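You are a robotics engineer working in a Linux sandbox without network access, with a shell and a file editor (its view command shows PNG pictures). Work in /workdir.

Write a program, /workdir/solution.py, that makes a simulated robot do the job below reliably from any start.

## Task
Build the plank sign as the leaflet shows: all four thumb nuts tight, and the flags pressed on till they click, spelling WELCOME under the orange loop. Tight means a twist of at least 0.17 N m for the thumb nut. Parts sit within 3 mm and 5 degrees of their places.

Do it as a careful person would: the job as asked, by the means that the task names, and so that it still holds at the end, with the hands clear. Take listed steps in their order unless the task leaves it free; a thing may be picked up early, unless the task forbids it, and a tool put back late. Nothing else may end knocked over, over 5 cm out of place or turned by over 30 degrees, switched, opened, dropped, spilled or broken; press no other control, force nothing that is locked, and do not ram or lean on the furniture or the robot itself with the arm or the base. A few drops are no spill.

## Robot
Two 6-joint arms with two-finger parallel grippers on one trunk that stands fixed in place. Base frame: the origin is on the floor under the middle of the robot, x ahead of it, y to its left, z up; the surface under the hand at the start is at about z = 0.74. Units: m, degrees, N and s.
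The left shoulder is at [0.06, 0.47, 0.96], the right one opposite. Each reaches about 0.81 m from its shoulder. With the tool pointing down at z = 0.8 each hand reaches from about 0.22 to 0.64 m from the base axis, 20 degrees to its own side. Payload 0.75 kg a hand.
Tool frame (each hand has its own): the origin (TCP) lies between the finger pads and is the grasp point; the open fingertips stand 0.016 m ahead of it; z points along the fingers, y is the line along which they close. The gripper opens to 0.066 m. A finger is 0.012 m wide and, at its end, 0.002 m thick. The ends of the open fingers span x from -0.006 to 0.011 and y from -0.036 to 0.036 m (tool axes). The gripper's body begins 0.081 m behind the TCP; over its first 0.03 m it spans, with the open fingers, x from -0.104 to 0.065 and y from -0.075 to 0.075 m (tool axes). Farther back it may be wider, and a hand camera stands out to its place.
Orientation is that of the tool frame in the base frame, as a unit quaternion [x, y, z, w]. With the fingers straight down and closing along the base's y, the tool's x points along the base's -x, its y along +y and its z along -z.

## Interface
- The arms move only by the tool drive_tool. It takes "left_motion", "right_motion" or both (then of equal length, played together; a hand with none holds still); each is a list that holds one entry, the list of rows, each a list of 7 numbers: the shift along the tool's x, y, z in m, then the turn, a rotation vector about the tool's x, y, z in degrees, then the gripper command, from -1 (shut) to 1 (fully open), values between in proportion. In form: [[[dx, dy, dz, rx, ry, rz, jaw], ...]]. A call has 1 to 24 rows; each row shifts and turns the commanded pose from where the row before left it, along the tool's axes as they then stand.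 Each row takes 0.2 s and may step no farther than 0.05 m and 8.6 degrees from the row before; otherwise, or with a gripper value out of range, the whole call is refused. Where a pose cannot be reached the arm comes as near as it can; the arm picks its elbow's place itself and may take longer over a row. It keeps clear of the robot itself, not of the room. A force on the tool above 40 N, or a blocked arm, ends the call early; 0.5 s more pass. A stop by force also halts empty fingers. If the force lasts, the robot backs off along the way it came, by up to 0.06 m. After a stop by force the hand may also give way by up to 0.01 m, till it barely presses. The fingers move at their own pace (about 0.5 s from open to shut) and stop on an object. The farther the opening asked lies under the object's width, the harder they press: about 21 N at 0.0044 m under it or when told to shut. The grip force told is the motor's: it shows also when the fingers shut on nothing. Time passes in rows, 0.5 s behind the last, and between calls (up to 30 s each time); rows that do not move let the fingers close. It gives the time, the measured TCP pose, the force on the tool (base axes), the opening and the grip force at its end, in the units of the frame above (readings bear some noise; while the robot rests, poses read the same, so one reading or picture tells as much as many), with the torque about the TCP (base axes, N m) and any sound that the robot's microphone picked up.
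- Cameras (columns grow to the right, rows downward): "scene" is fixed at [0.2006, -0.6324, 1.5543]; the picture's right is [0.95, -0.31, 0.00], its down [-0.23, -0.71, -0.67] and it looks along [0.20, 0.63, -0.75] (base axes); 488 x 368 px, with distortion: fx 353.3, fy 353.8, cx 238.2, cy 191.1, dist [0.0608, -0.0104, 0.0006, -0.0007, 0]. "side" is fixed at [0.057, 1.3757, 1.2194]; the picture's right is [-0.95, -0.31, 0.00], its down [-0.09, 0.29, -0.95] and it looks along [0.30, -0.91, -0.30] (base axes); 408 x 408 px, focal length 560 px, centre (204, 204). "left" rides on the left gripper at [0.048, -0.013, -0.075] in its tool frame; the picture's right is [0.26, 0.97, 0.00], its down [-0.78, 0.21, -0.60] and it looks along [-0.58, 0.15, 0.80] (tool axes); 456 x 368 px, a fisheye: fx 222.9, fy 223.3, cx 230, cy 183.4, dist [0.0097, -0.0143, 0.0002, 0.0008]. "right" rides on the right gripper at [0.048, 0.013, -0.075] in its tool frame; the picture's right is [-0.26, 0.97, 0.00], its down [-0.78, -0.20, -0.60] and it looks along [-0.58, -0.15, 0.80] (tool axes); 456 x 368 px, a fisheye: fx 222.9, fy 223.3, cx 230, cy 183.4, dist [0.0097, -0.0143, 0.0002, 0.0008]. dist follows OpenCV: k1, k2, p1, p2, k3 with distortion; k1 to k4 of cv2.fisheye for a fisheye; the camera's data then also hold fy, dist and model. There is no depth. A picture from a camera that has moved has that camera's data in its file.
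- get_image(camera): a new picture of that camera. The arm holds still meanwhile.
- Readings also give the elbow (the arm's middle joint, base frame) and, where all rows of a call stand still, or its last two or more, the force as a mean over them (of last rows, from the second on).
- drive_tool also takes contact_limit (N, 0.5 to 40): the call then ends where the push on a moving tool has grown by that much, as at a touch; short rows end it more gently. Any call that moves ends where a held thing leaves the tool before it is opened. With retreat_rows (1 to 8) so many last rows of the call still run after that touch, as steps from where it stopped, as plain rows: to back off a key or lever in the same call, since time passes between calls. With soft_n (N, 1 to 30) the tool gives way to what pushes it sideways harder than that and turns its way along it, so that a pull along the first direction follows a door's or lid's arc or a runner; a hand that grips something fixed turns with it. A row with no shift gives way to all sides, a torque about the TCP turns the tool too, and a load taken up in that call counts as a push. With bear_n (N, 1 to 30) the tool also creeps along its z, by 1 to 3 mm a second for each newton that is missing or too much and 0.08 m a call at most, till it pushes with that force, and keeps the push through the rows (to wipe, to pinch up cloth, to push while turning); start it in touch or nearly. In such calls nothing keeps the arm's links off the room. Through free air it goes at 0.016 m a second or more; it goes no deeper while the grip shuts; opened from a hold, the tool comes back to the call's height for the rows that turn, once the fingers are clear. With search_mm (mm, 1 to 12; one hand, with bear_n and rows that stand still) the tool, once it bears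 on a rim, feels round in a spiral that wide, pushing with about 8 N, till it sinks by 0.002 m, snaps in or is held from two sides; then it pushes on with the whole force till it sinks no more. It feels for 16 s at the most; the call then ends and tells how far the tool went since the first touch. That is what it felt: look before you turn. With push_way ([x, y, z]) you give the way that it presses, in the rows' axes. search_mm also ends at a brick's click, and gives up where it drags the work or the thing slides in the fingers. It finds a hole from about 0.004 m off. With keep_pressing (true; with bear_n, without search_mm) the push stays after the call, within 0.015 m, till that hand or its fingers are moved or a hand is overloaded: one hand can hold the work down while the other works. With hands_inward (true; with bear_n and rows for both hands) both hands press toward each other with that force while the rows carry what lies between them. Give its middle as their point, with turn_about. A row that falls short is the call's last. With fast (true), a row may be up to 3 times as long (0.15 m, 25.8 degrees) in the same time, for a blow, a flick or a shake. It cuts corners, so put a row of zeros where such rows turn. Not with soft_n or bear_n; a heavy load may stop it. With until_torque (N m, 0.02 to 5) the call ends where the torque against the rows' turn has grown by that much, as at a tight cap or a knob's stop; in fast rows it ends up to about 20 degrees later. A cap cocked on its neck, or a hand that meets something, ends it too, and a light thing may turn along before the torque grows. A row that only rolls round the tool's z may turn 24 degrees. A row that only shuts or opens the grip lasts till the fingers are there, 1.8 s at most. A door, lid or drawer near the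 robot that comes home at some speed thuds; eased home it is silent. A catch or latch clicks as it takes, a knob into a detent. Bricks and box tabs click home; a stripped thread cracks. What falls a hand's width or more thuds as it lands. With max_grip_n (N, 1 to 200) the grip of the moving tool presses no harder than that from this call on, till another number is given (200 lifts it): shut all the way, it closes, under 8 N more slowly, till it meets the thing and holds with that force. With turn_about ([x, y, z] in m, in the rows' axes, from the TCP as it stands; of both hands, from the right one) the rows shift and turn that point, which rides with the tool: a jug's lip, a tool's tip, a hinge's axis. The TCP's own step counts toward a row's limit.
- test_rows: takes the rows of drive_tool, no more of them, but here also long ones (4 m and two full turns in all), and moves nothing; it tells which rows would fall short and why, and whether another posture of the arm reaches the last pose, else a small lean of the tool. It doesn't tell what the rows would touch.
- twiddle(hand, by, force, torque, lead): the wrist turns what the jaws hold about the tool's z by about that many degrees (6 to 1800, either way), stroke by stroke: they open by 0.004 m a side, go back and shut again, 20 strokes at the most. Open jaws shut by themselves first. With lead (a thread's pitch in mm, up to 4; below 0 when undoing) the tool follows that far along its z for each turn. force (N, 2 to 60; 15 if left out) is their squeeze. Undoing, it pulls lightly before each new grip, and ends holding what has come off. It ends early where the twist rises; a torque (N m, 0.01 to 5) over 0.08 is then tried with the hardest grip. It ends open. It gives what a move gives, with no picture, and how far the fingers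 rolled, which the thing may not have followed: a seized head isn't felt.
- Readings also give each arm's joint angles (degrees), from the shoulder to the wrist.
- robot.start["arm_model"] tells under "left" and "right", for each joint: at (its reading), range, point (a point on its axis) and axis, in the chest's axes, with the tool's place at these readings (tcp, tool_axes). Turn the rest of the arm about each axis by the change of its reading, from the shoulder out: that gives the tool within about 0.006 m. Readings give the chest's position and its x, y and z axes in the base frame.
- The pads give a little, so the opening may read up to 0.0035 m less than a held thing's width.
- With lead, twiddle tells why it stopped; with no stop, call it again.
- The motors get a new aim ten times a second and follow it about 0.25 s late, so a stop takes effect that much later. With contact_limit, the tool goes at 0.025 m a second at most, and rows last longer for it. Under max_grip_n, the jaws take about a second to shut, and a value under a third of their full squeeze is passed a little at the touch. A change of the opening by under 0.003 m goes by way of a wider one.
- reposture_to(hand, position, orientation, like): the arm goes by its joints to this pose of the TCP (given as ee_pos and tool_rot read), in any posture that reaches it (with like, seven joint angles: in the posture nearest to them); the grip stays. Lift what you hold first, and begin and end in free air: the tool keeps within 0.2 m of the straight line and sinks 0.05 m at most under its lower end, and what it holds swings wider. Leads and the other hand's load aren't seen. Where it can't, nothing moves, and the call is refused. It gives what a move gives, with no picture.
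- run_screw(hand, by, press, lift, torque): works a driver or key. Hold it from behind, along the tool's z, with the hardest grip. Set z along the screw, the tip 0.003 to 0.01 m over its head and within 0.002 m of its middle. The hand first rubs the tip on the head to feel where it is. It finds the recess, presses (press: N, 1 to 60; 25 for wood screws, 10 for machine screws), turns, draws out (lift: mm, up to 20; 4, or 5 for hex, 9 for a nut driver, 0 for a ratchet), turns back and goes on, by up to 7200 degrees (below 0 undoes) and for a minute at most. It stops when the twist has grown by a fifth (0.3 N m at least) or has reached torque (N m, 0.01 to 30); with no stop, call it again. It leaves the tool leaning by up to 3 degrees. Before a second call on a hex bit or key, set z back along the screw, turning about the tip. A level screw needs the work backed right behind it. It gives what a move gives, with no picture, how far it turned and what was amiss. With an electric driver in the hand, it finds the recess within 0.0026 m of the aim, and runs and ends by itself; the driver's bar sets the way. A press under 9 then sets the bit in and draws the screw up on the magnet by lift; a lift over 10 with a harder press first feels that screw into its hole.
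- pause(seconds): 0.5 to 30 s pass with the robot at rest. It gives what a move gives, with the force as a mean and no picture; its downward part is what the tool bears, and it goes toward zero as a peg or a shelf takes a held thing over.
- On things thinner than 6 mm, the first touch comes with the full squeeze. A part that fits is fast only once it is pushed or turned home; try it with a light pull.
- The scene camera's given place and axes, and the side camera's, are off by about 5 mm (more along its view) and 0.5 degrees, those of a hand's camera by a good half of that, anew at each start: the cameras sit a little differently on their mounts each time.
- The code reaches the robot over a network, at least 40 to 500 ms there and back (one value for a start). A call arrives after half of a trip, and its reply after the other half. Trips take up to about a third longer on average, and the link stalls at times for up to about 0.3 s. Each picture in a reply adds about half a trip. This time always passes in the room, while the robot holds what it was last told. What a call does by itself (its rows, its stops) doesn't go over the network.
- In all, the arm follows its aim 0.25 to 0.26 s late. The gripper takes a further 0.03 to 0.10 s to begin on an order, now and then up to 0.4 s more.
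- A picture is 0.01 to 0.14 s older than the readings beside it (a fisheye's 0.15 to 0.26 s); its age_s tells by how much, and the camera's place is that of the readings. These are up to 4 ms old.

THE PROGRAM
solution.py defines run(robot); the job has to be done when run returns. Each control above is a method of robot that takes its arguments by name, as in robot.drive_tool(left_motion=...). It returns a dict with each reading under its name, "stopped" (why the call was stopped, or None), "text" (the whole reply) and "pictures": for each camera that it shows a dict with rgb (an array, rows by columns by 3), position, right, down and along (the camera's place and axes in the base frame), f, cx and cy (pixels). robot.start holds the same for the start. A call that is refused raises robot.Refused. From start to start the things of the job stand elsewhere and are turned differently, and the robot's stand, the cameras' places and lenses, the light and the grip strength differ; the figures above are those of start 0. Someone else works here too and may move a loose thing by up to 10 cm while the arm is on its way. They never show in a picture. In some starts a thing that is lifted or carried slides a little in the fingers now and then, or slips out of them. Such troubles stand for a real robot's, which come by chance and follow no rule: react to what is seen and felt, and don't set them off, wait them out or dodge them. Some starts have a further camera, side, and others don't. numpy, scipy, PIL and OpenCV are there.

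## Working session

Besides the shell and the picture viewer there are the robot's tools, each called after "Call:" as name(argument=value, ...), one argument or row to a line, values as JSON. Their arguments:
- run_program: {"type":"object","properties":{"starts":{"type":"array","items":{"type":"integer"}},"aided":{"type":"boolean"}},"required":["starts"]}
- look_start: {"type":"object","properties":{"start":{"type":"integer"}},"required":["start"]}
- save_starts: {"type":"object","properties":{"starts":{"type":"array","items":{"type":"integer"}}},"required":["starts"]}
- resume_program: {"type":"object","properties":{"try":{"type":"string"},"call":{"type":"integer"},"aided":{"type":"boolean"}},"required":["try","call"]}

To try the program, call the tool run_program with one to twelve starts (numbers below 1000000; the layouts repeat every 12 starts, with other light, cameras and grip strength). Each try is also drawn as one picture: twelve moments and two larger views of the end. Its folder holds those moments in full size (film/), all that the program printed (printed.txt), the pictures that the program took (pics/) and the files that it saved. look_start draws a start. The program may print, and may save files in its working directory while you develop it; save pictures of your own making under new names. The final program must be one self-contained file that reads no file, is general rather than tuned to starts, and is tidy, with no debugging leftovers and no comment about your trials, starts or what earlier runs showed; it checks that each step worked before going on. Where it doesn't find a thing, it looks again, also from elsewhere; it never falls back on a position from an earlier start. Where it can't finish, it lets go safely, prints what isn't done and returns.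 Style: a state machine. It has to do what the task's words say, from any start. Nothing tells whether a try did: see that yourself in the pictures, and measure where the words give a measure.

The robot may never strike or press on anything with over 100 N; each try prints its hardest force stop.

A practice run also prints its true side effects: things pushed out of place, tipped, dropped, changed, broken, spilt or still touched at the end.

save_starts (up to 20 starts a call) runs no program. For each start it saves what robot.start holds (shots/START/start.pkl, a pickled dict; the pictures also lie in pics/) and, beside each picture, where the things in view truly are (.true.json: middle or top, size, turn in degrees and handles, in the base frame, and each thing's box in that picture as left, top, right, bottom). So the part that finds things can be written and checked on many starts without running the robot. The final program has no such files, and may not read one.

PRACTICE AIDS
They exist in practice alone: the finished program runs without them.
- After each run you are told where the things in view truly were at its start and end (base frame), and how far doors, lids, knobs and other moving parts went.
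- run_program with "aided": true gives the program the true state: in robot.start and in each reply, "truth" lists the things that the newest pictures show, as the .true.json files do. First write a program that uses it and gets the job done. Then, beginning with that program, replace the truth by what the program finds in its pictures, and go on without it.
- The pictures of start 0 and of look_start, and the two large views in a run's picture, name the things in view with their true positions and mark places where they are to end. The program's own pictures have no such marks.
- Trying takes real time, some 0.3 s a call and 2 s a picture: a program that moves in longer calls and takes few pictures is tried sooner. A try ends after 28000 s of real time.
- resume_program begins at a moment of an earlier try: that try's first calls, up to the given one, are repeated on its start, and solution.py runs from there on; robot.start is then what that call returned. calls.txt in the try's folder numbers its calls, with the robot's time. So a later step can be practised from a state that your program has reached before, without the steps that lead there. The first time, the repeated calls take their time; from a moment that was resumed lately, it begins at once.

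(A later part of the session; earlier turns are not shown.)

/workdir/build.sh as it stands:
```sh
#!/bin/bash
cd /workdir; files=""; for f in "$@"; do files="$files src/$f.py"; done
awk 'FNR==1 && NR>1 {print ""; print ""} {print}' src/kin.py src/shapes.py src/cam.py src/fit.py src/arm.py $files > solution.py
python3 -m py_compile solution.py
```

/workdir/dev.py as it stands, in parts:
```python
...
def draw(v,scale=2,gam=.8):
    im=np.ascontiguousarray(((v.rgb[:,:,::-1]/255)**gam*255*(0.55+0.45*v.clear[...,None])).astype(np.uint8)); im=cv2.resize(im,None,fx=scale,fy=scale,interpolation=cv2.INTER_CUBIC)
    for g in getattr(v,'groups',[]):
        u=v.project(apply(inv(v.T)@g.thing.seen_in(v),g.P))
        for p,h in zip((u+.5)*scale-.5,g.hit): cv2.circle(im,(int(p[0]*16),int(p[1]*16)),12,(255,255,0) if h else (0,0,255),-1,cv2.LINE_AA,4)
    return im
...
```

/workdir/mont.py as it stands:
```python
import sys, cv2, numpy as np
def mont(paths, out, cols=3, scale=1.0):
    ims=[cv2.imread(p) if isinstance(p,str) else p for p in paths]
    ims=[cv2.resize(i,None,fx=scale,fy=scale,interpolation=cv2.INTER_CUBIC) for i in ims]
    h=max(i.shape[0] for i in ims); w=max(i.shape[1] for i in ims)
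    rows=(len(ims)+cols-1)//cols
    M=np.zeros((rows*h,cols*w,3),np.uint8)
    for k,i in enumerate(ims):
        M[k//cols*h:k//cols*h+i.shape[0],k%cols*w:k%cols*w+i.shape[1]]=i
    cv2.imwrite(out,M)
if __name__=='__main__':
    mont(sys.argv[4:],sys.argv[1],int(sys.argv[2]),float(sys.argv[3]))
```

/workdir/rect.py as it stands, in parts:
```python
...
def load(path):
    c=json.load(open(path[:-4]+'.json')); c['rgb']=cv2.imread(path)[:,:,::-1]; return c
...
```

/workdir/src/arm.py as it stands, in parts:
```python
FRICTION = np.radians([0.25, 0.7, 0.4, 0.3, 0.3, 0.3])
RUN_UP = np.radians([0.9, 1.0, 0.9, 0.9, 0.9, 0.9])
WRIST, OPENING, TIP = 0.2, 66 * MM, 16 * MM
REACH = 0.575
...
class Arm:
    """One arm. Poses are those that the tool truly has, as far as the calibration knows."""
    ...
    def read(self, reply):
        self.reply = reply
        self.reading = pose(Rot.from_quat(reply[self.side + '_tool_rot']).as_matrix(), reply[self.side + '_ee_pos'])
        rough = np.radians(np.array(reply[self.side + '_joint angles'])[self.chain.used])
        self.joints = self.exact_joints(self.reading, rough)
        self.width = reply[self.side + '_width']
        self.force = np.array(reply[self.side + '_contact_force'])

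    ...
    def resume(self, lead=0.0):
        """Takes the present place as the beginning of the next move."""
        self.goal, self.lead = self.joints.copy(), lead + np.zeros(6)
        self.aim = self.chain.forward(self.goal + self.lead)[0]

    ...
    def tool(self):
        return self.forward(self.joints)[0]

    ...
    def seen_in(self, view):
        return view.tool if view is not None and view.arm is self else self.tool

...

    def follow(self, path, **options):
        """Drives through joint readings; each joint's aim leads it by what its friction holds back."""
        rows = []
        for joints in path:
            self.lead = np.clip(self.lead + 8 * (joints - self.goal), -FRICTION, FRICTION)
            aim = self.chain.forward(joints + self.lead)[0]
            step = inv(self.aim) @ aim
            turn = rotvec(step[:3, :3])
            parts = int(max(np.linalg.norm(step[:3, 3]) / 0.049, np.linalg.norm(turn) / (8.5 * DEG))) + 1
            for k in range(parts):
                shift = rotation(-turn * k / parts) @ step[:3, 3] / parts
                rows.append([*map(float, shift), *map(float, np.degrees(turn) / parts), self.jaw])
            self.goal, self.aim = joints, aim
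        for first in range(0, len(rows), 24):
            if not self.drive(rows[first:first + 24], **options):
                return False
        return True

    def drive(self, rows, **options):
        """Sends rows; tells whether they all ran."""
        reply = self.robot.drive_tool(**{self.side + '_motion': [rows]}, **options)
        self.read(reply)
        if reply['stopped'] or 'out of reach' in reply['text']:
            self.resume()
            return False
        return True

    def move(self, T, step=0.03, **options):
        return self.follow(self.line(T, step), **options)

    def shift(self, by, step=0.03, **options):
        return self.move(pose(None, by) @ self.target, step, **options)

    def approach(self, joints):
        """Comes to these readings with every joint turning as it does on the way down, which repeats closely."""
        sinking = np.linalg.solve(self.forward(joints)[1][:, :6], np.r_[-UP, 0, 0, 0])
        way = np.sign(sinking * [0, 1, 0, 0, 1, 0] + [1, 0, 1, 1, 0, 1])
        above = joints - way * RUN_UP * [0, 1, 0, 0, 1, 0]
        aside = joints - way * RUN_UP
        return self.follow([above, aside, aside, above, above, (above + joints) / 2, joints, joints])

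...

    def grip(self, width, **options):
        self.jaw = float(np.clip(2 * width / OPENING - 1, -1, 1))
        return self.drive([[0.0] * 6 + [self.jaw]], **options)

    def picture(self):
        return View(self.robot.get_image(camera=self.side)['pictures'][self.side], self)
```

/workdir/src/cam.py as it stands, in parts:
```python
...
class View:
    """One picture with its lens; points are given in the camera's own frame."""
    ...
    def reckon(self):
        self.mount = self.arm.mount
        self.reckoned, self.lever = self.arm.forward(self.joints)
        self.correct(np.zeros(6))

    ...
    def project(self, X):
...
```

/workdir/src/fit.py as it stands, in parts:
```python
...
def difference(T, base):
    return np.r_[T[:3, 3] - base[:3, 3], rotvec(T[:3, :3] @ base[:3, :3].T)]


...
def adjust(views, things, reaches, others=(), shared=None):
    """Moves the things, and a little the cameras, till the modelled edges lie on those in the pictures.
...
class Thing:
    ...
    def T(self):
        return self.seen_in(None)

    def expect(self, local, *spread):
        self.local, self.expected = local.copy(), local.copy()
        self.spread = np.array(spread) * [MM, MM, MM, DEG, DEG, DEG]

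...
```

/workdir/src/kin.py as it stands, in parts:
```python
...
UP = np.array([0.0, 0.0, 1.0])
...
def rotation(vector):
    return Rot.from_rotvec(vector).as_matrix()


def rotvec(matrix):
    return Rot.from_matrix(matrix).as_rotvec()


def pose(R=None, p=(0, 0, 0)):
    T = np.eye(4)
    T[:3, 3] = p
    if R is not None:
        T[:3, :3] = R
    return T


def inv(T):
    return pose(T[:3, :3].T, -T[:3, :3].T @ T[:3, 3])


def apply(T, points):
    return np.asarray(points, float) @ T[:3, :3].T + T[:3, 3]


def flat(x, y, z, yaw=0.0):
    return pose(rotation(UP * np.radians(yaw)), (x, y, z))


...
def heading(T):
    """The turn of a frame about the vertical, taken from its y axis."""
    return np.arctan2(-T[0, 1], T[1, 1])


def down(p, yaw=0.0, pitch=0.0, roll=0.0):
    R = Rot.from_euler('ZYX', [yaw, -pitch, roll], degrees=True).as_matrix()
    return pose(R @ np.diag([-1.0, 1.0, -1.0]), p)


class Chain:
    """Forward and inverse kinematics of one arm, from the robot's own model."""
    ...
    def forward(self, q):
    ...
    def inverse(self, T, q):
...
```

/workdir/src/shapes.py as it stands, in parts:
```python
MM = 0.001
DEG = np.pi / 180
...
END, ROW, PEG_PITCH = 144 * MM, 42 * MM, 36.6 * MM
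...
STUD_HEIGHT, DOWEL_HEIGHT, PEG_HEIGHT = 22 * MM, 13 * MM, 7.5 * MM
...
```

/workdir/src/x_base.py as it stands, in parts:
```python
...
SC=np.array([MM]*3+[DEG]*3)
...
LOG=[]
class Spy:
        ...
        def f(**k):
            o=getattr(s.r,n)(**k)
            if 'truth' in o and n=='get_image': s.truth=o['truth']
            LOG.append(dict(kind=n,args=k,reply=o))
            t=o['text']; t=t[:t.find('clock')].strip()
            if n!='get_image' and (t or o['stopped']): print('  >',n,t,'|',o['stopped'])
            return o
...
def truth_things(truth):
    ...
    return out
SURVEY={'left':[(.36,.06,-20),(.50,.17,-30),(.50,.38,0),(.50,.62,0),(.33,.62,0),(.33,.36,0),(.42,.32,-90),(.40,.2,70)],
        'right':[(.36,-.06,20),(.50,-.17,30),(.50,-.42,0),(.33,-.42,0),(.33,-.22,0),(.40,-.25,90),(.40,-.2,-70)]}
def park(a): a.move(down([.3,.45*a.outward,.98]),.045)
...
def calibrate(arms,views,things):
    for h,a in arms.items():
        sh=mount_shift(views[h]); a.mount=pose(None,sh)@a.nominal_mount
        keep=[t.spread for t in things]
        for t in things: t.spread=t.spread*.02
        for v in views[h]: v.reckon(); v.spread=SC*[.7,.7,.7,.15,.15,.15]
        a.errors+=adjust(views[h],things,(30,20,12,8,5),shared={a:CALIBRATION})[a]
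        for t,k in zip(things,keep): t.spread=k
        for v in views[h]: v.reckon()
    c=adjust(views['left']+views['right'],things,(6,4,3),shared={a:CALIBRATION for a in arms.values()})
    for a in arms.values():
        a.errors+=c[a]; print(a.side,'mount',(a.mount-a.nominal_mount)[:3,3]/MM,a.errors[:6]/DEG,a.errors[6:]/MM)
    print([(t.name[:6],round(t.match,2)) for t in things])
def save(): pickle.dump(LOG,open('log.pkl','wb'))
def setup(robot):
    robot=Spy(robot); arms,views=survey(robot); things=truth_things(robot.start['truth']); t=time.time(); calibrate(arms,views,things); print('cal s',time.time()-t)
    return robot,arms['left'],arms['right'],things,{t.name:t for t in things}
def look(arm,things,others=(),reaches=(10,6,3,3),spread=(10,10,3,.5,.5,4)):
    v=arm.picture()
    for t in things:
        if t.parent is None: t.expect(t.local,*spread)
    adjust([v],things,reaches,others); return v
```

```bash
cd /workdir && cat > t2.py <<'EOF'
from dev import *
class R: pass
for st in (0,4,7):
    log=pickle.load(open(f'runs/008_start{st}/log.pkl','rb')); r=R(); r.start=log[0]['start']; a=Arm(r,'left'); C=a.aim.copy(); out=[]
    for l in log[1:]:
        if l['kind']=='drive_tool' and 'left_motion' in l['args']:
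            for row in l['args']['left_motion'][0]: C=C@pose(rotation(np.radians(row[3:6])),row[:3])
            a.read(l['reply']); qc=a.chain.inverse(C,a.joints); J=a.chain.forward(a.joints)[1]
            out.append(np.r_[np.degrees(qc-a.joints),np.nan,J.T@np.r_[a.force,l['reply']['left_wrist_torque']]])
    print(st); print(np.array(out[-21:]))
EOF
python3 t2.py
```

```text
0
[[ 0.07  0.28  0.36 -0.92 -0.09  0.56   nan -0.21 -1.97 -1.66 -0.19 -0.2  -0.06]
 [ 0.09  0.3   0.08 -0.83  0.28  0.44   nan -0.21 -1.28 -0.4   0.03  0.42  0.05]
 [ 0.12  0.25  0.15 -0.82  0.01  0.47   nan -0.01 -1.24 -0.08  0.07  0.58  0.03]
 [-0.05  0.14  0.58 -1.03 -0.27  0.76   nan  0.11 -2.15 -1.6  -0.09 -0.08 -0.06]
 [ 0.14  0.18  0.46 -0.89 -0.13  0.46   nan -0.18 -1.88 -1.5   0.02 -0.1   0.04]
 [ 0.12  0.18  0.18 -0.88 -0.11  0.51   nan -0.08 -1.05  0.02  0.07  0.61  0.05]
 [ 0.14  0.1   0.06 -0.81 -0.01  0.64   nan  0.13 -0.96  0.15  0.04  0.63  0.01]
 [-0.05  0.26  0.29 -0.75 -0.24  0.41   nan -0.12 -1.4  -0.62 -0.07  0.29 -0.01]
 [ 0.05  0.13  0.34 -0.81 -0.32  0.63   nan  0.05 -1.   -0.19  0.1   0.43  0.04]
 [ 0.11  0.19  0.33 -0.81 -0.11  0.61   nan  0.13 -1.14 -0.22  0.04  0.5   0.01]
 [ 0.06  0.32  0.15 -0.75  0.09  0.52   nan -0.12 -1.43 -0.87  0.01  0.15  0.02]
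 [ 0.12  0.3   0.2  -0.75  0.07  0.59   nan -0.41 -1.75 -1.23 -0.06  0.05  0.05]
 [ 0.09  0.15  0.1  -0.89 -0.25  0.49   nan -0.44 -0.72  0.73 -0.13  0.92  0.01]
 [ 0.21  0.17  0.06 -0.81 -0.08  0.71   nan -0.27 -0.84  0.35 -0.07  0.72  0.04]
 [ 0.09  0.27  0.22 -0.84  0.18  0.3    nan -0.16 -1.36 -0.8   0.07  0.22  0.06]
 [ 0.06  0.29  0.25 -0.85  0.13  0.28   nan -0.08 -1.8  -1.3   0.08  0.01  0.08]
 [ 0.02  0.4   0.05 -0.72  0.26  0.15   nan -0.28 -1.47 -1.34  0.01 -0.14  0.06]
 [ 0.07  0.39  0.07 -0.87  0.21  0.31   nan -0.28 -1.82 -1.25 -0.02  0.04  0.05]
 [ 0.09 -1.33 -0.16 -0.72 -0.06  0.24   nan  0.02  2.31  1.21 -0.   -0.28 -0.01]
 [ 0.1  -1.43 -0.09 -0.63  0.12  0.16   nan  0.18  2.66  0.95  0.06 -0.55  0.  ]
 [ 0.09 -1.25 -0.26 -0.62  0.38  0.34   nan -0.17  2.52  1.11 -0.01 -0.44  0.05]]
4
[[-0.08 -0.03  0.93 -0.59 -0.48  0.11   nan  0.22 -2.2  -1.    0.15  0.28 -0.01]
 [-0.07  0.17  0.61 -0.53 -0.2   0.25   nan  0.46 -2.32 -1.34  0.21  0.   -0.  ]
 [-0.04 -0.16  1.31 -0.52 -0.58  0.26   nan  0.16 -2.48 -1.57 -0.05 -0.08 -0.04]
 [-0.28  0.06  0.5  -0.54 -0.49  0.04   nan  0.28 -1.59 -0.16  0.03  0.75 -0.03]
 [-0.03 -0.16  0.66 -0.65 -0.49  0.33   nan -0.34  0.04  1.95 -0.05  1.76  0.03]
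 [-0.02 -0.03  0.35 -0.6  -0.42  0.32   nan  0.22  0.96  3.27  0.1   2.34  0.  ]
 [ 0.03  0.08  0.56 -0.53 -0.32  0.25   nan -0.14 -0.99  0.31  0.05  0.78  0.02]
 [ 0.04  0.02  0.89 -0.74 -0.44  0.33   nan  0.03 -2.35 -1.46 -0.04 -0.1   0.01]
 [ 0.1   0.3   0.28 -0.64 -0.07  0.37   nan  0.59 -2.1  -1.06  0.16  0.19 -0.03]
 [ 0.12  0.07  0.75 -0.7  -0.72  0.39   nan -0.14 -1.24 -0.2   0.05  0.57 -0.01]
 [-0.05  0.21  0.38 -0.64 -0.07  0.31   nan  0.55 -2.38 -1.54  0.13 -0.09 -0.03]
 [ 0.07 -0.06  0.26 -0.54 -0.14  0.31   nan -0.12  0.92  3.48 -0.03  2.49  0.02]
 [-0.12  0.08  0.22 -0.49 -0.59  0.35   nan  0.26 -0.05  2.45  0.03  2.39  0.01]
 [ 0.04 -0.11  0.35 -0.6  -0.34  0.23   nan  0.5   0.19  2.76  0.23  2.4   0.  ]
 [ 0.11 -0.25  0.71 -0.55 -0.92  0.29   nan  0.19  1.25  3.89  0.15  3.01  0.01]
 [ 0.1  -0.28  1.04 -0.5  -1.06  0.26   nan  0.1  -1.11  0.1   0.1   0.77  0.02]
 [ 0.08 -0.17  1.09 -0.5  -0.97  0.26   nan -0.46 -1.98 -0.7  -0.07  0.46  0.02]
 [ 0.06 -0.01  0.93 -0.51 -0.7   0.26   nan  0.06 -2.62 -1.77  0.11 -0.21  0.02]
 [ 0.1  -2.1   0.45 -0.58 -0.3   0.23   nan  0.01  3.18  0.53 -0.14 -1.14 -0.04]
 [ 0.11 -2.09  0.23 -0.56 -0.09  0.18   nan -0.53  3.75  1.44 -0.29 -0.61 -0.04]
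 [ 0.11 -2.33  0.41 -0.54 -0.03  0.12   nan  0.81  3.45  1.19  0.15 -0.72 -0.04]]
7
[[ 0.16  0.34  0.43 -0.44  0.08  0.69   nan -0.16 -1.54 -1.36 -0.16 -0.17 -0.11]
 [-0.03  0.58  0.47 -0.15 -0.08 -0.18   nan -0.05 -2.01 -2.    0.07 -0.33  0.02]
 [ 0.11  0.59 -0.01 -0.43  0.19  0.65   nan -0.44 -0.69  0.48 -0.19  0.29  0.  ]
 [ 0.21  0.36  0.31 -0.53  0.    0.58   nan -0.11 -0.87  0.53 -0.06  0.4  -0.02]
 [ 0.23  0.66  0.33 -0.61 -0.41  0.87   nan  0.51 -1.17 -0.22  0.11  0.47 -0.05]
 [-0.03  0.62  0.22 -0.41  0.1   0.25   nan -0.12 -1.77 -1.69  0.12 -0.25  0.08]
 [ 0.14  0.41  0.49 -0.38 -0.13  0.39   nan -0.13 -1.13 -0.55  0.01 -0.04  0.01]
 [-0.1   0.56  0.36 -0.51 -0.07  0.58   nan  0.05 -2.26 -1.84 -0.02 -0.16 -0.06]
 [ 0.04  0.38  0.37 -0.49 -0.23  0.38   nan -0.26 -1.13 -0.12 -0.12  0.36 -0.03]
 [-0.03  0.47  0.26 -0.52 -0.06  0.56   nan  0.02 -0.91 -0.07  0.05  0.29  0.02]
 [-0.17  0.55  0.25 -0.39 -0.21  0.32   nan -0.22 -1.12  0.05 -0.07  0.46 -0.  ]
 [ 0.14  0.88  0.3  -0.49 -0.34  0.81   nan  0.53 -1.69 -1.51  0.14 -0.13 -0.07]
 [ 0.04  0.52  0.15 -0.38 -0.21  0.53   nan -0.06 -0.8   0.32 -0.09  0.57 -0.05]
 [-0.17  0.45  0.42 -0.27 -0.16  0.23   nan -0.12 -1.89 -1.66 -0.04 -0.18 -0.03]
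 [-0.17  0.53  0.07 -0.45 -0.14  0.4    nan  0.07 -0.86  0.28 -0.02  0.65 -0.04]
 [-0.25  0.65  0.13 -0.37 -0.24  0.29   nan  0.49 -0.81 -0.41  0.12  0.23 -0.05]
 [-0.22  0.75  0.18 -0.43 -0.22  0.39   nan -0.02 -1.89 -1.76 -0.05 -0.24 -0.05]
 [-0.26  0.73  0.17 -0.38 -0.11  0.45   nan  0.16 -1.91 -1.74  0.03 -0.25 -0.05]
 [-0.1  -0.86 -0.39 -0.34 -0.04  0.2    nan  0.32  2.31  1.25 -0.02 -0.22 -0.05]
 [-0.09 -0.82 -0.48 -0.3   0.08 -0.06   nan -0.02  2.8   1.72  0.03 -0.12  0.07]
 [-0.11 -0.86 -0.51 -0.27  0.23  0.36   nan -0.69  2.84  1.72 -0.39 -0.18 -0.07]]
```

```bash
cd /workdir && cat src/e3.py && python3 - <<'EOF'
from dev import *
log=pickle.load(open('runs/006_start7/log.pkl','rb'))
S=log[0]['start']; ch=Chain(S['arm_model']['left'],np.array(S['chest position']))
mv=[l for l in log if l['kind']=='move' and l['h']=='left']
print(len(mv))
q0=None
for l in mv[2:50]:
    q=ch.inverse(l['T'],l['q'])
    if q0 is None: q0=q; c0=l['qc']
    print(np.degrees(l['qc']-c0),np.degrees(q-q0))
EOF
```

```text
def run(robot):
    log=[]; L=A(robot,'left',log); R=A(robot,'right',log)
    log.append(dict(kind='start',start=robot.start))
    H=down([0.42,0.41,0.85],0)
    q0=L.ch.inverse(H,L.q)
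    def centre(tag):
        for a in (2,-1.6,1.3,-1,.8,-.6,.45,-.3,.2,-.1,0):
            L.go(L.ch.forward(q0+np.radians(a)*np.array([.5,1,-1,1,1,1]))[0])
        log[-1]['tag']=tag; print(tag,np.degrees(L.q-q0).round(2),(L.T[:3,3]-H[:3,3]).round(4),np.degrees(rotvec(L.T[:3,:3]@H[:3,:3].T)).round(2))
    L.go(H); centre('a')
    for j in range(6):
        for a in (2,1.5,1,.5,0,-.5,-1,-.5,0,.5,1):
            q=q0.copy(); q[j]+=np.radians(a)*(1 if j<3 else 1.3)
            L.go(L.ch.forward(q)[0]); L.pic('hyst'); log[-1]['j']=j; log[-1]['qc']=q
        L.go(H)
    centre('b')
    L.go(down([0.42,0.2,0.9],-90)); L.go(down([0.52,0.5,0.9],90)); L.go(H); centre('c')
    L.go(down([0.42,0.2,0.9],0)); L.go(down([0.3,0.5,0.9],0)); L.go(H); centre('d')
    for i in range(5):
        L.go(down([0.42,0.3,0.9],0),step=.049); L.go(H,step=.01)
    centre('e')
    r=robot.test_rows(left_motion=[[[-0.4,0,0,0,0,0,1]]]); print({k:v for k,v in r.items() if k not in('truth','pictures')})
    r=robot.drive_tool(left_motion=[[[-0.04,0,-0.01,0,0,0,1]]*8]); print(r['text'][:700])
    pickle.dump(log,open('log.pkl','wb'))
144
[0. 0. 0. 0. 0. 0.] [0. 0. 0. 0. 0. 0.]
[ 1.45  2.9  -2.9   2.9   2.9   2.9 ] [ 1.53  1.32 -1.63  2.22  2.44  2.68]
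[ 0.3  0.6 -0.6  0.6  0.6  0.6] [ 0.79  0.31 -0.19  0.23  0.32  1.11]
[ 1.2  2.4 -2.4  2.4  2.4  2.4] [ 1.26  0.72 -0.79  1.91  1.45  2.13]
[ 0.5  1.  -1.   1.   1.   1. ] [ 0.83  0.72 -0.63  0.58  0.66  1.15]
[ 1.03  2.05 -2.05  2.05  2.05  2.05] [ 0.91  0.73 -0.62  1.47  1.33  1.71]
[ 0.65  1.3  -1.3   1.3   1.3   1.3 ] [ 0.85  0.7  -0.55  1.07  0.77  1.44]
[ 0.9  1.8 -1.8  1.8  1.8  1.8] [ 0.94  0.72 -0.63  1.35  1.48  1.82]
[ 0.75  1.5  -1.5   1.5   1.5   1.5 ] [ 0.91  0.71 -0.66  1.3   1.3   1.36]
[ 0.8  1.6 -1.6  1.6  1.6  1.6] [ 0.89  0.66 -0.58  1.26  1.05  1.24]
[ 2.8  1.6 -1.6  1.6  1.6  1.6] [ 2.71  0.66 -0.56  1.15  1.14  1.42]
[ 2.3  1.6 -1.6  1.6  1.6  1.6] [ 2.7   0.66 -0.59  0.9   0.74  1.79]
[ 1.8  1.6 -1.6  1.6  1.6  1.6] [ 2.32  0.65 -0.6   0.9   0.76  1.86]
[ 1.3  1.6 -1.6  1.6  1.6  1.6] [ 1.78  0.65 -0.55  0.9   0.71  1.9 ]
[ 0.8  1.6 -1.6  1.6  1.6  1.6] [ 1.37  0.6  -0.47  0.9   0.68  1.84]
[ 0.3  1.6 -1.6  1.6  1.6  1.6] [ 0.87  0.69 -0.59  0.92  0.83  1.89]
[-0.2  1.6 -1.6  1.6  1.6  1.6] [ 0.38  0.65 -0.55  0.92  0.83  1.86]
[ 0.3  1.6 -1.6  1.6  1.6  1.6] [ 0.36  0.57 -0.45  0.92  0.81  1.96]
[ 0.8  1.6 -1.6  1.6  1.6  1.6] [ 0.71  0.56 -0.51  1.38  0.93  1.56]
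[ 1.3  1.6 -1.6  1.6  1.6  1.6] [ 1.31  0.57 -0.49  1.09  0.95  1.88]
[ 1.8  1.6 -1.6  1.6  1.6  1.6] [ 1.81  0.56 -0.48  0.98  1.07  1.77]
[ 0.8  1.6 -1.6  1.6  1.6  1.6] [ 0.77  0.58 -0.49  1.4   1.01  1.04]
[ 0.8  3.6 -1.6  1.6  1.6  1.6] [ 0.76  1.71 -0.54  1.16  0.89  1.28]
[ 0.8  3.1 -1.6  1.6  1.6  1.6] [ 0.81  1.79 -0.61  1.18  0.99  1.43]
[ 0.8  2.6 -1.6  1.6  1.6  1.6] [ 0.79  1.78 -0.61  1.21  1.12  1.41]
[ 0.8  2.1 -1.6  1.6  1.6  1.6] [ 0.81  1.75 -0.6   1.35  1.11  1.22]
[ 0.8  1.6 -1.6  1.6  1.6  1.6] [ 0.78  1.36 -0.54  1.42  1.1   1.15]
[ 0.8  1.1 -1.6  1.6  1.6  1.6] [ 0.81  0.76 -0.64  1.14  1.14  1.36]
[ 0.8  0.6 -1.6  1.6  1.6  1.6] [ 0.79  0.34 -0.61  1.21  1.16  1.29]
[ 0.8  1.1 -1.6  1.6  1.6  1.6] [ 0.79  0.2  -0.61  1.12  0.85  1.47]
[ 0.8  1.6 -1.6  1.6  1.6  1.6] [ 0.8   0.24 -0.66  1.28  0.96  1.38]
[ 0.8  2.1 -1.6  1.6  1.6  1.6] [ 0.83  0.18 -0.54  1.12  0.81  1.62]
[ 0.8  2.6 -1.6  1.6  1.6  1.6] [ 0.88  0.62 -0.63  1.07  0.92  1.82]
[ 0.8  1.6 -1.6  1.6  1.6  1.6] [ 0.87  0.61 -0.44  1.09  0.85  1.79]
[0.8 1.6 0.4 1.6 1.6 1.6] [0.86 0.63 1.44 1.33 0.79 1.38]
[ 0.8  1.6 -0.1  1.6  1.6  1.6] [0.86 0.59 1.57 1.19 0.71 1.36]
[ 0.8  1.6 -0.6  1.6  1.6  1.6] [0.93 0.59 1.34 1.14 0.71 1.46]
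[ 0.8  1.6 -1.1  1.6  1.6  1.6] [0.9  0.6  0.79 1.19 0.79 1.52]
[ 0.8  1.6 -1.6  1.6  1.6  1.6] [0.87 0.63 0.18 1.26 1.01 1.45]
[ 0.8  1.6 -2.1  1.6  1.6  1.6] [ 0.88  0.57 -0.34  1.26  0.9   1.46]
[ 0.8  1.6 -2.6  1.6  1.6  1.6] [ 0.91  0.58 -0.75  1.31  0.82  1.46]
[ 0.8  1.6 -2.1  1.6  1.6  1.6] [ 0.9   0.6  -0.86  1.33  1.02  1.44]
[ 0.8  1.6 -1.6  1.6  1.6  1.6] [ 0.89  0.56 -0.57  1.31  0.67  1.44]
[ 0.8  1.6 -1.1  1.6  1.6  1.6] [ 0.92  0.59 -0.35  1.09  0.79  1.84]
[ 0.8  1.6 -0.6  1.6  1.6  1.6] [1.   0.54 0.1  1.07 0.97 1.81]
[ 0.8  1.6 -1.6  1.6  1.6  1.6] [0.98 0.51 0.12 1.22 0.96 1.71]
[ 0.8  1.6 -1.6  4.2  1.6  1.6] [0.98 0.53 0.04 3.46 1.08 1.67]
[ 0.8   1.6  -1.6   3.55  1.6   1.6 ] [ 0.99  0.5  -0.35  3.4   1.27  1.61]
```

```bash
cd /workdir && cat > src/x2.py <<'EOF'
def run(robot):
    robot=Spy(robot); L=Arm(robot,'left'); f=open('out.txt','w')
    T=down([.36,.15,.85],-60); L.move(T)
    def series(name,n,fn):
        out=[];t0=L.reply['clock']
        for i in range(n): fn(i); out.append(np.r_[np.degrees(L.joints),L.reading[:3,3]*1000])
        out=np.array(out); print(name,'dt',round((L.reply['clock']-t0)/n,2),'std',out.std(0),'dstd',np.diff(out,axis=0).std(0),file=f)
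    series('hold1',10,lambda i:L.drive([[0]*6+[1]]))
    series('hold10',10,lambda i:L.drive([[0]*6+[1]]*10))
    series('pause',6,lambda i:L.read(robot.pause(seconds=2)))
    series('tiny',10,lambda i:L.drive([[0,0,1e-5,0,0,0,1]]))
    series('z.2',15,lambda i:L.drive([[0,0,2e-4,0,0,0,1]]))
    series('z.2x5',15,lambda i:L.drive([[0,0,4e-5,0,0,0,1]]*5))
    series('z1',12,lambda i:L.drive([[0,0,1e-3,0,0,0,1]]))
    series('z1x10',12,lambda i:L.drive([[0,0,1e-4,0,0,0,1]]*10))
    series('updown',10,lambda i:L.drive([[0,0,-.02,0,0,0,1],[0,0,.02,0,0,0,1]]))
    series('updownslow',10,lambda i:L.drive([[0,0,-.02,0,0,0,1]]+[[0,0,.001,0,0,0,1]]*20))
    series('updownlimit',10,lambda i:L.drive([[0,0,-.02,0,0,0,1]]+[[0,0,.001,0,0,0,1]]*20,contact_limit=30))
    q=L.goal.copy(); L.move(T); q=L.goal.copy()
    series('approach',10,lambda i:L.approach(q))
    way=np.array([1,1,1,1,-1,1])
    series('approachslow',10,lambda i:L.follow([q-way*RUN_UP*k for k in np.r_[1,1,np.linspace(1,0,16),0,0]]))
    f.close(); save()
EOF
./build.sh x_base x2
```

```text
(no output)
```

Call:
run_program(
  starts=[7],
  aided=true,
)

```text
start 7: the program ran to its end; ended at 313 s after 142 calls; force stops 0; side effects: none; picture: runs/009_start7/film.png
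truly, at the start (base frame, m): sign backing board middle [0.495, 0.194, 0.758], turned -179.0 degrees; purple plank middle [0.43, 0.409, 0.76], turned 2.0 degrees; black plank middle [0.436, 0.478, 0.764], turned 2.0 degrees; green plank middle [0.432, 0.341, 0.76], turned 2.0 degrees; end strap middle [0.351, 0.537, 0.758], turned -88.0 degrees; end strap middle [0.511, 0.542, 0.758], turned -88.0 degrees; thumb nut middle [0.634, -0.086, 0.746], turned 24.0 degrees; thumb nut middle [0.382, -0.057, 0.746], turned -37.0 degrees; thumb nut middle [0.603, -0.038, 0.746], turned 153.0 degrees; thumb nut middle [0.412, -0.348, 0.746], turned 179.0 degrees; orange letter flag middle [0.483, 0.063, 0.746], turned 158.0 degrees; cream letter flag middle [0.285, -0.009, 0.746], turned 164.0 degrees; purple letter flag middle [0.457, -0.035, 0.746], turned -74.0 degrees; green letter flag middle [0.364, 0.064, 0.746], turned 172.0 degrees; yellow letter flag middle [0.27, -0.351, 0.746], turned -24.0 degrees; pink letter flag middle [0.378, -0.418, 0.746], turned -129.0 degrees
truly, at the end (base frame, m): sign backing board middle [0.495, 0.194, 0.758], turned -179.0 degrees; purple plank middle [0.43, 0.409, 0.76], turned 2.0 degrees; black plank middle [0.436, 0.478, 0.764], turned 2.0 degrees; green plank middle [0.432, 0.341, 0.76], turned 2.0 degrees; end strap middle [0.351, 0.537, 0.758], turned -88.0 degrees; end strap middle [0.511, 0.542, 0.758], turned -88.0 degrees; thumb nut middle [0.634, -0.086, 0.746], turned 24.0 degrees; thumb nut middle [0.382, -0.057, 0.746], turned -37.0 degrees; thumb nut middle [0.603, -0.038, 0.746], turned 153.0 degrees; thumb nut middle [0.412, -0.348, 0.746], turned 179.0 degrees; orange letter flag middle [0.483, 0.063, 0.746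], turned 158.0 degrees; cream letter flag middle [0.285, -0.009, 0.746], turned 164.0 degrees; purple letter flag middle [0.457, -0.035, 0.746], turned -74.0 degrees; green letter flag middle [0.364, 0.064, 0.746], turned 172.0 degrees; yellow letter flag middle [0.27, -0.351, 0.746], turned -24.0 degrees; pink letter flag middle [0.378, -0.418, 0.746], turned -129.0 degrees
```

```bash
cd /workdir && cat $(ls -d runs/* | tail -1)/out.txt
```

```text
hold1 dt 0.77 std [0.02 0.06 0.06 0.04 0.08 0.03 0.22 0.26 0.51] dstd [0.01 0.04 0.07 0.03 0.1  0.03 0.06 0.06 0.09]
hold10 dt 2.57 std [0.02 0.05 0.06 0.05 0.05 0.08 0.16 0.26 0.58] dstd [0.04 0.03 0.04 0.08 0.06 0.11 0.07 0.07 0.09]
pause dt 2.55 std [0.01 0.01 0.02 0.   0.03 0.01 0.05 0.07 0.17] dstd [0.01 0.   0.01 0.   0.   0.01 0.04 0.05 0.  ]
tiny dt 0.77 std [0.03 0.03 0.03 0.08 0.05 0.08 0.   0.03 0.07] dstd [0.02 0.01 0.03 0.05 0.04 0.05 0.   0.03 0.04]
z.2 dt 0.77 std [0.02 0.03 0.23 0.03 0.2  0.04 0.54 0.49 0.84] dstd [0.02 0.03 0.08 0.04 0.04 0.05 0.29 0.3  0.27]
z.2x5 dt 1.57 std [0.01 0.02 0.03 0.   0.01 0.01 0.08 0.08 0.05] dstd [0.01 0.01 0.01 0.   0.01 0.01 0.03 0.07 0.05]
z1 dt 0.77 std [0.02 0.31 0.06 0.06 0.55 0.08 0.77 0.88 2.5 ] dstd [0.03 0.08 0.08 0.08 0.18 0.1  0.27 0.33 0.57]
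z1x10 dt 2.57 std [0.02 0.39 0.18 0.04 0.52 0.04 0.19 0.24 3.67] dstd [0.03 0.08 0.07 0.05 0.12 0.06 0.24 0.21 0.38]
updown dt 0.97 std [0.08 0.17 0.24 0.06 0.18 0.15 0.85 0.57 0.73] dstd [0.07 0.12 0.15 0.06 0.19 0.14 0.67 0.74 0.85]
updownslow dt 4.76 std [0.06 0.1  0.07 0.03 0.12 0.06 0.23 0.4  0.66] dstd [0.04 0.15 0.08 0.05 0.19 0.08 0.25 0.31 1.08]
updownlimit dt 5.37 std [0.02 0.07 0.07 0.03 0.09 0.08 0.3  0.26 0.72] dstd [0.02 0.09 0.12 0.04 0.16 0.09 0.43 0.41 1.02]
approach dt 2.17 std [0.1  0.18 0.23 0.13 0.31 0.15 0.75 0.99 1.27] dstd [0.16 0.21 0.3  0.22 0.38 0.28 0.84 1.51 1.93]
approachslow dt 4.58 std [0.13 0.24 0.24 0.17 0.17 0.13 0.71 1.62 1.1 ] dstd [0.14 0.11 0.17 0.28 0.23 0.22 1.05 1.36 1.01]
```

```bash
cd /workdir && cat >> dev.py <<'EOF'
class Replay:
    def __init__(s,path):
        s.log=pickle.load(open(path,'rb')); s.start=s.log[0]['start']
    def views(s,arms):
        for i,l in enumerate(s.log[1:]):
            if l['kind']=='get_image':
                h=l['args']['camera']
                if h in arms:
                    v=View(l['reply']['pictures'][h],arms[h]); v.truth=l['reply'].get('truth'); v.index=i; v.note=l.get('note'); yield v
            elif 'reply' in l and 'left_ee_pos' in l['reply']:
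                for a in arms.values(): a.read(l['reply'])
def last(st):
    return sorted(glob.glob(f'/workdir/runs/*_start{st}'))[-1]
EOF
cat > t3.py <<'EOF'
from dev import *
exec(open('src/x_base.py').read())
ims=[]
for st in (0,7,8):
    r=Replay(f'runs/008_start{st}/log.pkl'); arms={h:Arm(r,h) for h in('left','right')}; V=list(r.views(arms))
    views={h:[v for v in V[:-21] if v.arm.side==h] for h in arms}; print([len(v) for v in views.values()])
    things=truth_things(r.start['truth']); calibrate(arms,views,things); B=things[0]; B0=B.local.copy()
    if st==7: ims+=[draw(views['left'][0]),draw(views['right'][2])]
    for v in V[-21:][10:14]:
        v.reckon(); v.spread=SC*.01; B.expect(B0,10,10,3,.3,.3,4); adjust([v],[B],(10,6,3,3),things); print(difference(B.T,B0)/SC,round(B.match,2))
    ims.append(draw(v))
mont(ims,'v/a.png',3,.7)
EOF
python3 t3.py | sed 's/np.float64//g' | cut -c1-220
```

```text
[7, 6]
left mount [ 0.63 -0.46  1.17] [ 0.06  0.63 -0.95  0.01 -0.41  3.01] [-5.62  2.68  0.71 -1.27 -0.01 -0.43]
right mount [-0.82  0.29 -0.86] [ 0.16  0.62 -0.38 -0.38  0.22  2.08] [ 1.53 -1.4   3.94 -0.03  0.16 -0.41]
[('sign b', (0.98)), ('purple', (0.97)), ('black ', (0.91)), ('green ', (0.99)), ('end st', (0.97)), ('end st', (0.94)), ('thumb ', (0.92)), ('thumb ', (0.97)), ('thumb ', (0.93)), ('thumb ', (0.93)), ('orange', (0.97)),
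[ 0.54  0.96 -0.25 -0.17  0.06 -0.  ] 0.86
[ 0.54  0.57 -0.13 -0.24 -0.02 -0.08] 0.9
[-0.14  1.34  0.18 -0.08 -0.05 -0.23] 0.8
[ 0.73  1.19 -0.02 -0.13  0.23 -0.  ] 0.8
[7, 6]
left mount [ 3.06 -1.27 -2.53] [ 3.03 -0.37 -0.02 -5.19  0.92  1.1 ] [ 5.7   5.75 -1.41 -0.93 -3.04  0.04]
right mount [0.02 1.26 2.61] [ 2.68  1.32 -1.61 -3.94  0.79  2.83] [ 0.68 -9.29  2.94  0.55  1.29 -0.03]
[('sign b', (0.76)), ('purple', (0.78)), ('black ', (0.83)), ('green ', (0.82)), ('end st', (0.74)), ('end st', (0.75)), ('thumb ', (0.5)), ('thumb ', (0.55)), ('thumb ', (0.43)), ('thumb ', (0.57)), ('orange', (0.68)), 
[-0.11 -2.98  0.3  -0.37 -0.1  -0.41] 0.9
[-0.28 -2.88  0.3  -0.41 -0.03 -0.37] 0.87
[-0.43 -2.9   0.32 -0.51  0.05 -0.3 ] 0.87
[ 0.83 -2.34 -2.09  0.41 -0.92 -0.78] 0.82
[7, 6]
left mount [-2.95  2.68  3.9 ] [ 1.66  0.35  0.87 -4.51 -1.26 -1.31] [ 2.75 -0.94  7.35 -0.32 -0.79 -0.82]
right mount [ 0.99 -0.55 -2.51] [ 1.17 -0.07 -0.   -1.68  0.08  0.36] [ 0.83 -4.21  2.17 -2.73  1.48 -0.76]
[('sign b', (0.89)), ('purple', (0.9)), ('black ', (0.87)), ('green ', (0.94)), ('end st', (0.89)), ('end st', (0.94)), ('thumb ', (0.81)), ('thumb ', (0.78)), ('thumb ', (0.87)), ('thumb ', (0.83)), ('orange', (0.92)), 
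[-1.01  0.91  5.04  0.15  0.22 -0.03] 0.81
[-0.66  0.54  5.14  0.13  0.01 -0.19] 0.79
[-1.34  0.81  4.46  0.09  0.45 -0.05] 0.87
[-1.07  0.84  4.64  0.15  0.31 -0.2 ] 0.81
```

View /workdir/v/a.png

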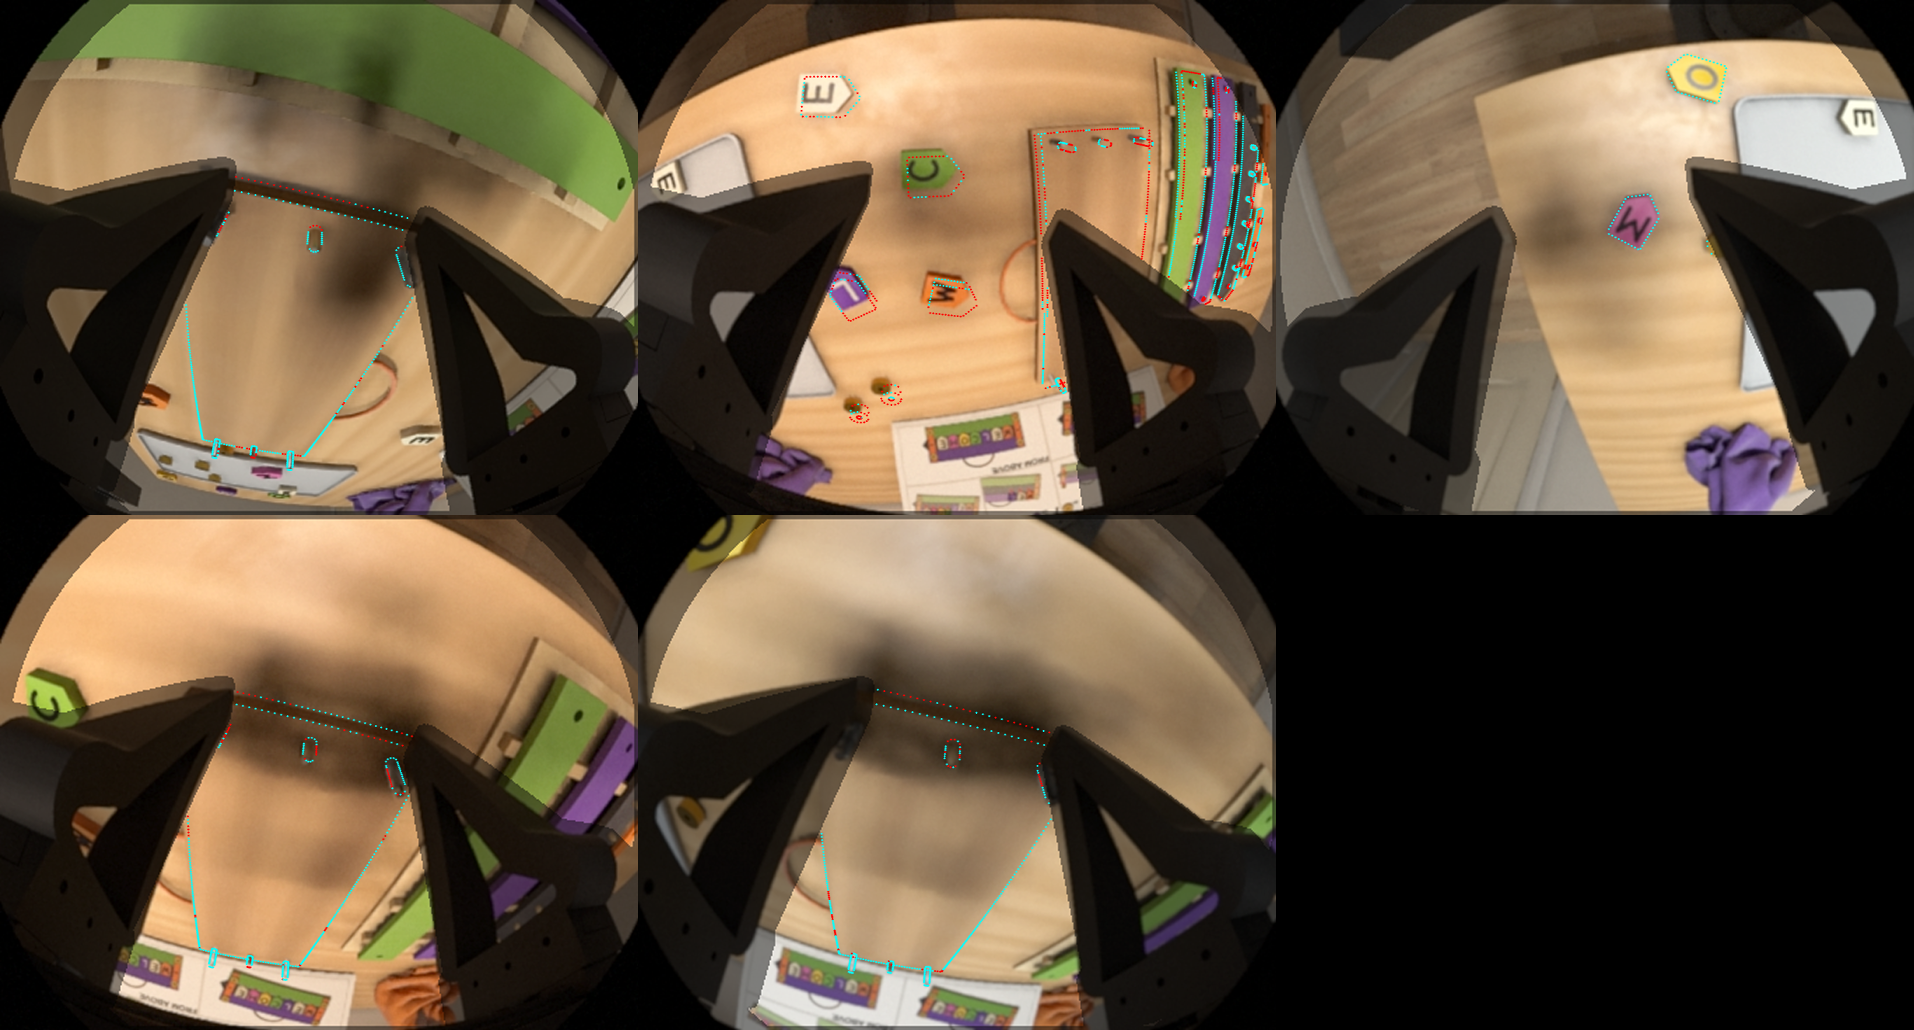

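```bash
cd /workdir && python3 - <<'EOF'
s=open('src/arm.py').read()
a=s.index("    def follow("); b=s.index("    def drive(")
s=s[:a]+'''    def rows_to(self, joints, lead):
        aim = self.chain.forward(joints + lead)[0]
        step = inv(self.aim) @ aim
        turn = rotvec(step[:3, :3])
        parts = int(max(np.linalg.norm(step[:3, 3]) / 0.049, np.linalg.norm(turn) / (8.5 * DEG))) + 1
        self.goal, self.lead, self.aim = joints, lead, aim
        return [[*map(float, rotation(-turn * k / parts) @ step[:3, 3] / parts), *map(float, np.degrees(turn) / parts),
                 self.jaw] for k in range(parts)]

    def still(self, count):
        return [[0.0] * 6 + [self.jaw]] * count

    def follow(self, path, **options):
        """Drives through joint readings; each joint's aim leads it by what its friction holds back."""
        rows = []
        for joints in path:
            rows += self.rows_to(joints, np.clip(self.lead + 8 * (joints - self.goal), -FRICTION, FRICTION))
        rows += self.still(2)
        return all(self.drive(rows[first:first + 24], **options) for first in range(0, len(rows), 24))

'''+s[b:]
a=s.index("    def approach("); b=s.index("    def grip(")
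s=s[:a]+'''    def nudge(self, twist, leeway):
        """A small correction from where the tool stands, by the joints that give it with the least turning."""
        self.resume(self.lead)
        before, J = self.joints, self.forward(self.joints)[1][:, :6] / leeway[:, None]
        change = np.zeros(6)
        for _ in range(3):
            cost = np.where(change * self.lead < 0, 4.0, 1.0) / (0.6 * DEG) ** 2
            change = np.linalg.solve(J.T @ J + np.diag(cost), J.T @ (twist / leeway))
        moving = np.abs(change) > 0.025 * DEG
        limit = np.where(moving, np.sign(change) * FRICTION, self.lead)
        done = self.drive(self.rows_to(before + change, self.lead + 0.7 * (limit - self.lead)) + self.still(1))
        if done:
            stuck = moving & ((self.joints - before) * np.sign(change) < 0.4 * np.abs(change))
            self.resume(np.where(stuck, 0.5 * limit, limit))
        return done

    def settle(self, T, leeway=LOOSE):
        """Goes to a pose and takes out what the arm's weight and friction leave of the way."""
        if not self.move(T):
            return False
        for _ in range(6):
            miss = difference(T, self.tool)
            if (np.abs(miss) < leeway).all() or not self.nudge(miss, leeway):
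                break
        self.resume(self.lead)
        return True

'''+s[b:]
s=s.replace("RUN_UP = np.radians([0.9, 1.0, 0.9, 0.9, 0.9, 0.9])\n","LOOSE = np.array([1.5 * MM] * 3 + [0.5 * DEG] * 3)\n").replace("return self.drive([[0.0] * 6 + [self.jaw]], **options)","return self.drive(self.still(1), **options)")
open('src/arm.py','w').write(s)
s=open('src/x_base.py').read()
s=s.replace("LOG=[]","LOG=[]\nOUT=open('out.txt','w',buffering=1)\ndef print(*a): __builtins__['print'](*a,file=OUT) if isinstance(__builtins__,dict) else __builtins__.print(*a,file=OUT)\n")
s=s.replace("round(t.match,2)","round(float(t.match),2)").replace("(.50,.17,-30)","(.46,.17,-30)").replace("(.50,-.17,30)","(.46,-.17,30)")
a=s.index("def look(")
s=s[:a]+'''def level(T): return flat(*T[:3,3],np.degrees(heading(T)))
def look(arm,things,others=(),reaches=(8,5,3,3),spread=(6,6,2,.25,.25,3)):
    v=arm.picture()
    for t in things:
        if t.parent is None: t.expect(level(t.local),*spread)
    adjust([v],things,reaches,others)
    LOG[-1]['note']=[(t.name,t.shape.outline,inv(v.T)@t.seen_in(v)) for t in things]
    cv2.imwrite(f'o{len(LOG):04d}.jpg',draw(v))
    return v
def draw(v,scale=2,gam=.8):
    im=np.ascontiguousarray(((v.rgb[:,:,::-1]/255)**gam*255*(0.55+0.45*v.clear[...,None])).astype(np.uint8)); im=cv2.resize(im,None,fx=scale,fy=scale,interpolation=cv2.INTER_CUBIC)
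    for g in getattr(v,'groups',[]):
        u=v.project(apply(inv(v.T)@g.thing.seen_in(v),g.P))
        for p,h in zip((u+.5)*scale-.5,g.hit): cv2.circle(im,(int(p[0]*16),int(p[1]*16)),12,(255,255,0) if h else (0,0,255),-1,cv2.LINE_AA,4)
    return im
FLIP=pose(np.diag([-1.,1,-1]))
def pick(arm,t,things,grasp,opening=OPENING):
    """grasp: tool pose in the thing's frame"""
    arm.jaw=2*opening/OPENING-1
    arm.move(pose(None,UP*.06)@t.T@grasp); look(arm,[t],things,(14,8,4,3))
    for h,lee in((.018,LOOSE),(.010,LOOSE*.6)):
        arm.settle(pose(None,UP*h)@level(t.T)@grasp,lee); v=look(arm,[t],things); print('pick',t.name,round(t.match,2),difference(v.tool,level(t.T)@grasp)/SC,t.error/SC)
    arm.settle(level(t.T)@grasp,LOOSE*.7); rel=inv(arm.tool)@t.T; print('at grasp',difference(arm.tool,level(t.T)@grasp)/SC,arm.force)
    arm.grip(0); print('width',arm.width,arm.reply[arm.side+'_gripper_force'],difference(arm.tool,level(t.T)@grasp)/SC)
    t.parent=arm; arm.held=t
    return rel
'''
open('src/x_base.py','w').write(s)
EOF
cat > src/x3.py <<'EOF'
FINE=SC*[.3,.3,.8,.3,.2,.08]
def run(robot):
    robot,L,R,things,N=setup(robot)
    B=N['sign backing board']
    for name,y,top in (('purple plank',ROW,STUD_HEIGHT),('black plank',0,DOWEL_HEIGHT),('green plank',-ROW,STUD_HEIGHT)):
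        P=N[name]; grasp=pose(None,(0,0,TIP-6*MM))@FLIP
        rel=pick(L,P,things,grasp)
        ideal=inv(grasp); ideal[[0,2],3]=rel[[0,2],3]
        P.expect(ideal,1.5,.7,1,1,1,.7)
        L.shift(UP*.05); v=look(L,[P],things); print('in hand',round(P.match,2),difference(P.local,ideal)/SC,P.error/SC)
        seat=pose(None,(0,y,8*MM))
        def want(h): return level(B.T)@pose(None,UP*h)@seat@inv(P.local)
        L.move(want(.045)); look(L,[B,P],things,(14,8,4,3))
        L.move(want(top+.006)); 
        for i in range(14):
            v=look(L,[B,P],things)
            e=difference(B.T@pose(None,UP*(top+.002))@seat@inv(P.local),v.tool)
            print(i,round(B.match,2),round(P.match,2),'err',e/SC,'inhand',difference(P.local,ideal)/SC)
            if (np.abs(e)<FINE*1.4).all(): break
            L.nudge(e,FINE)
        L.resume(L.lead); T0=L.tool
        for k in range(4):
            L.shift(-UP*.002,.001); v=look(L,[B,P],things)
            print('down',k,difference(L.tool,T0)/SC,L.force,'rel',difference(P.seen_in(v),B.T@seat)/SC)
        if T0[2,3]-L.tool[2,3]<.006: print('NOT IN'); break
        L.shift(-UP*(top-.010),.003); print('low',difference(L.tool,T0)/SC,L.force)
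        L.grip(.05); P.parent=B; L.held=None; P.expect(seat,.5,.5,.5,.3,.1,.2); P.mounted=True
        L.shift(UP*.05); L.grip(OPENING); v=look(L,[B,P],things); print('placed',round(P.match,2),difference(P.local,seat)/SC)
    park(L); robot.get_image(camera='scene'); save()
EOF
./build.sh x_base x3
```

```text
(no output)
```

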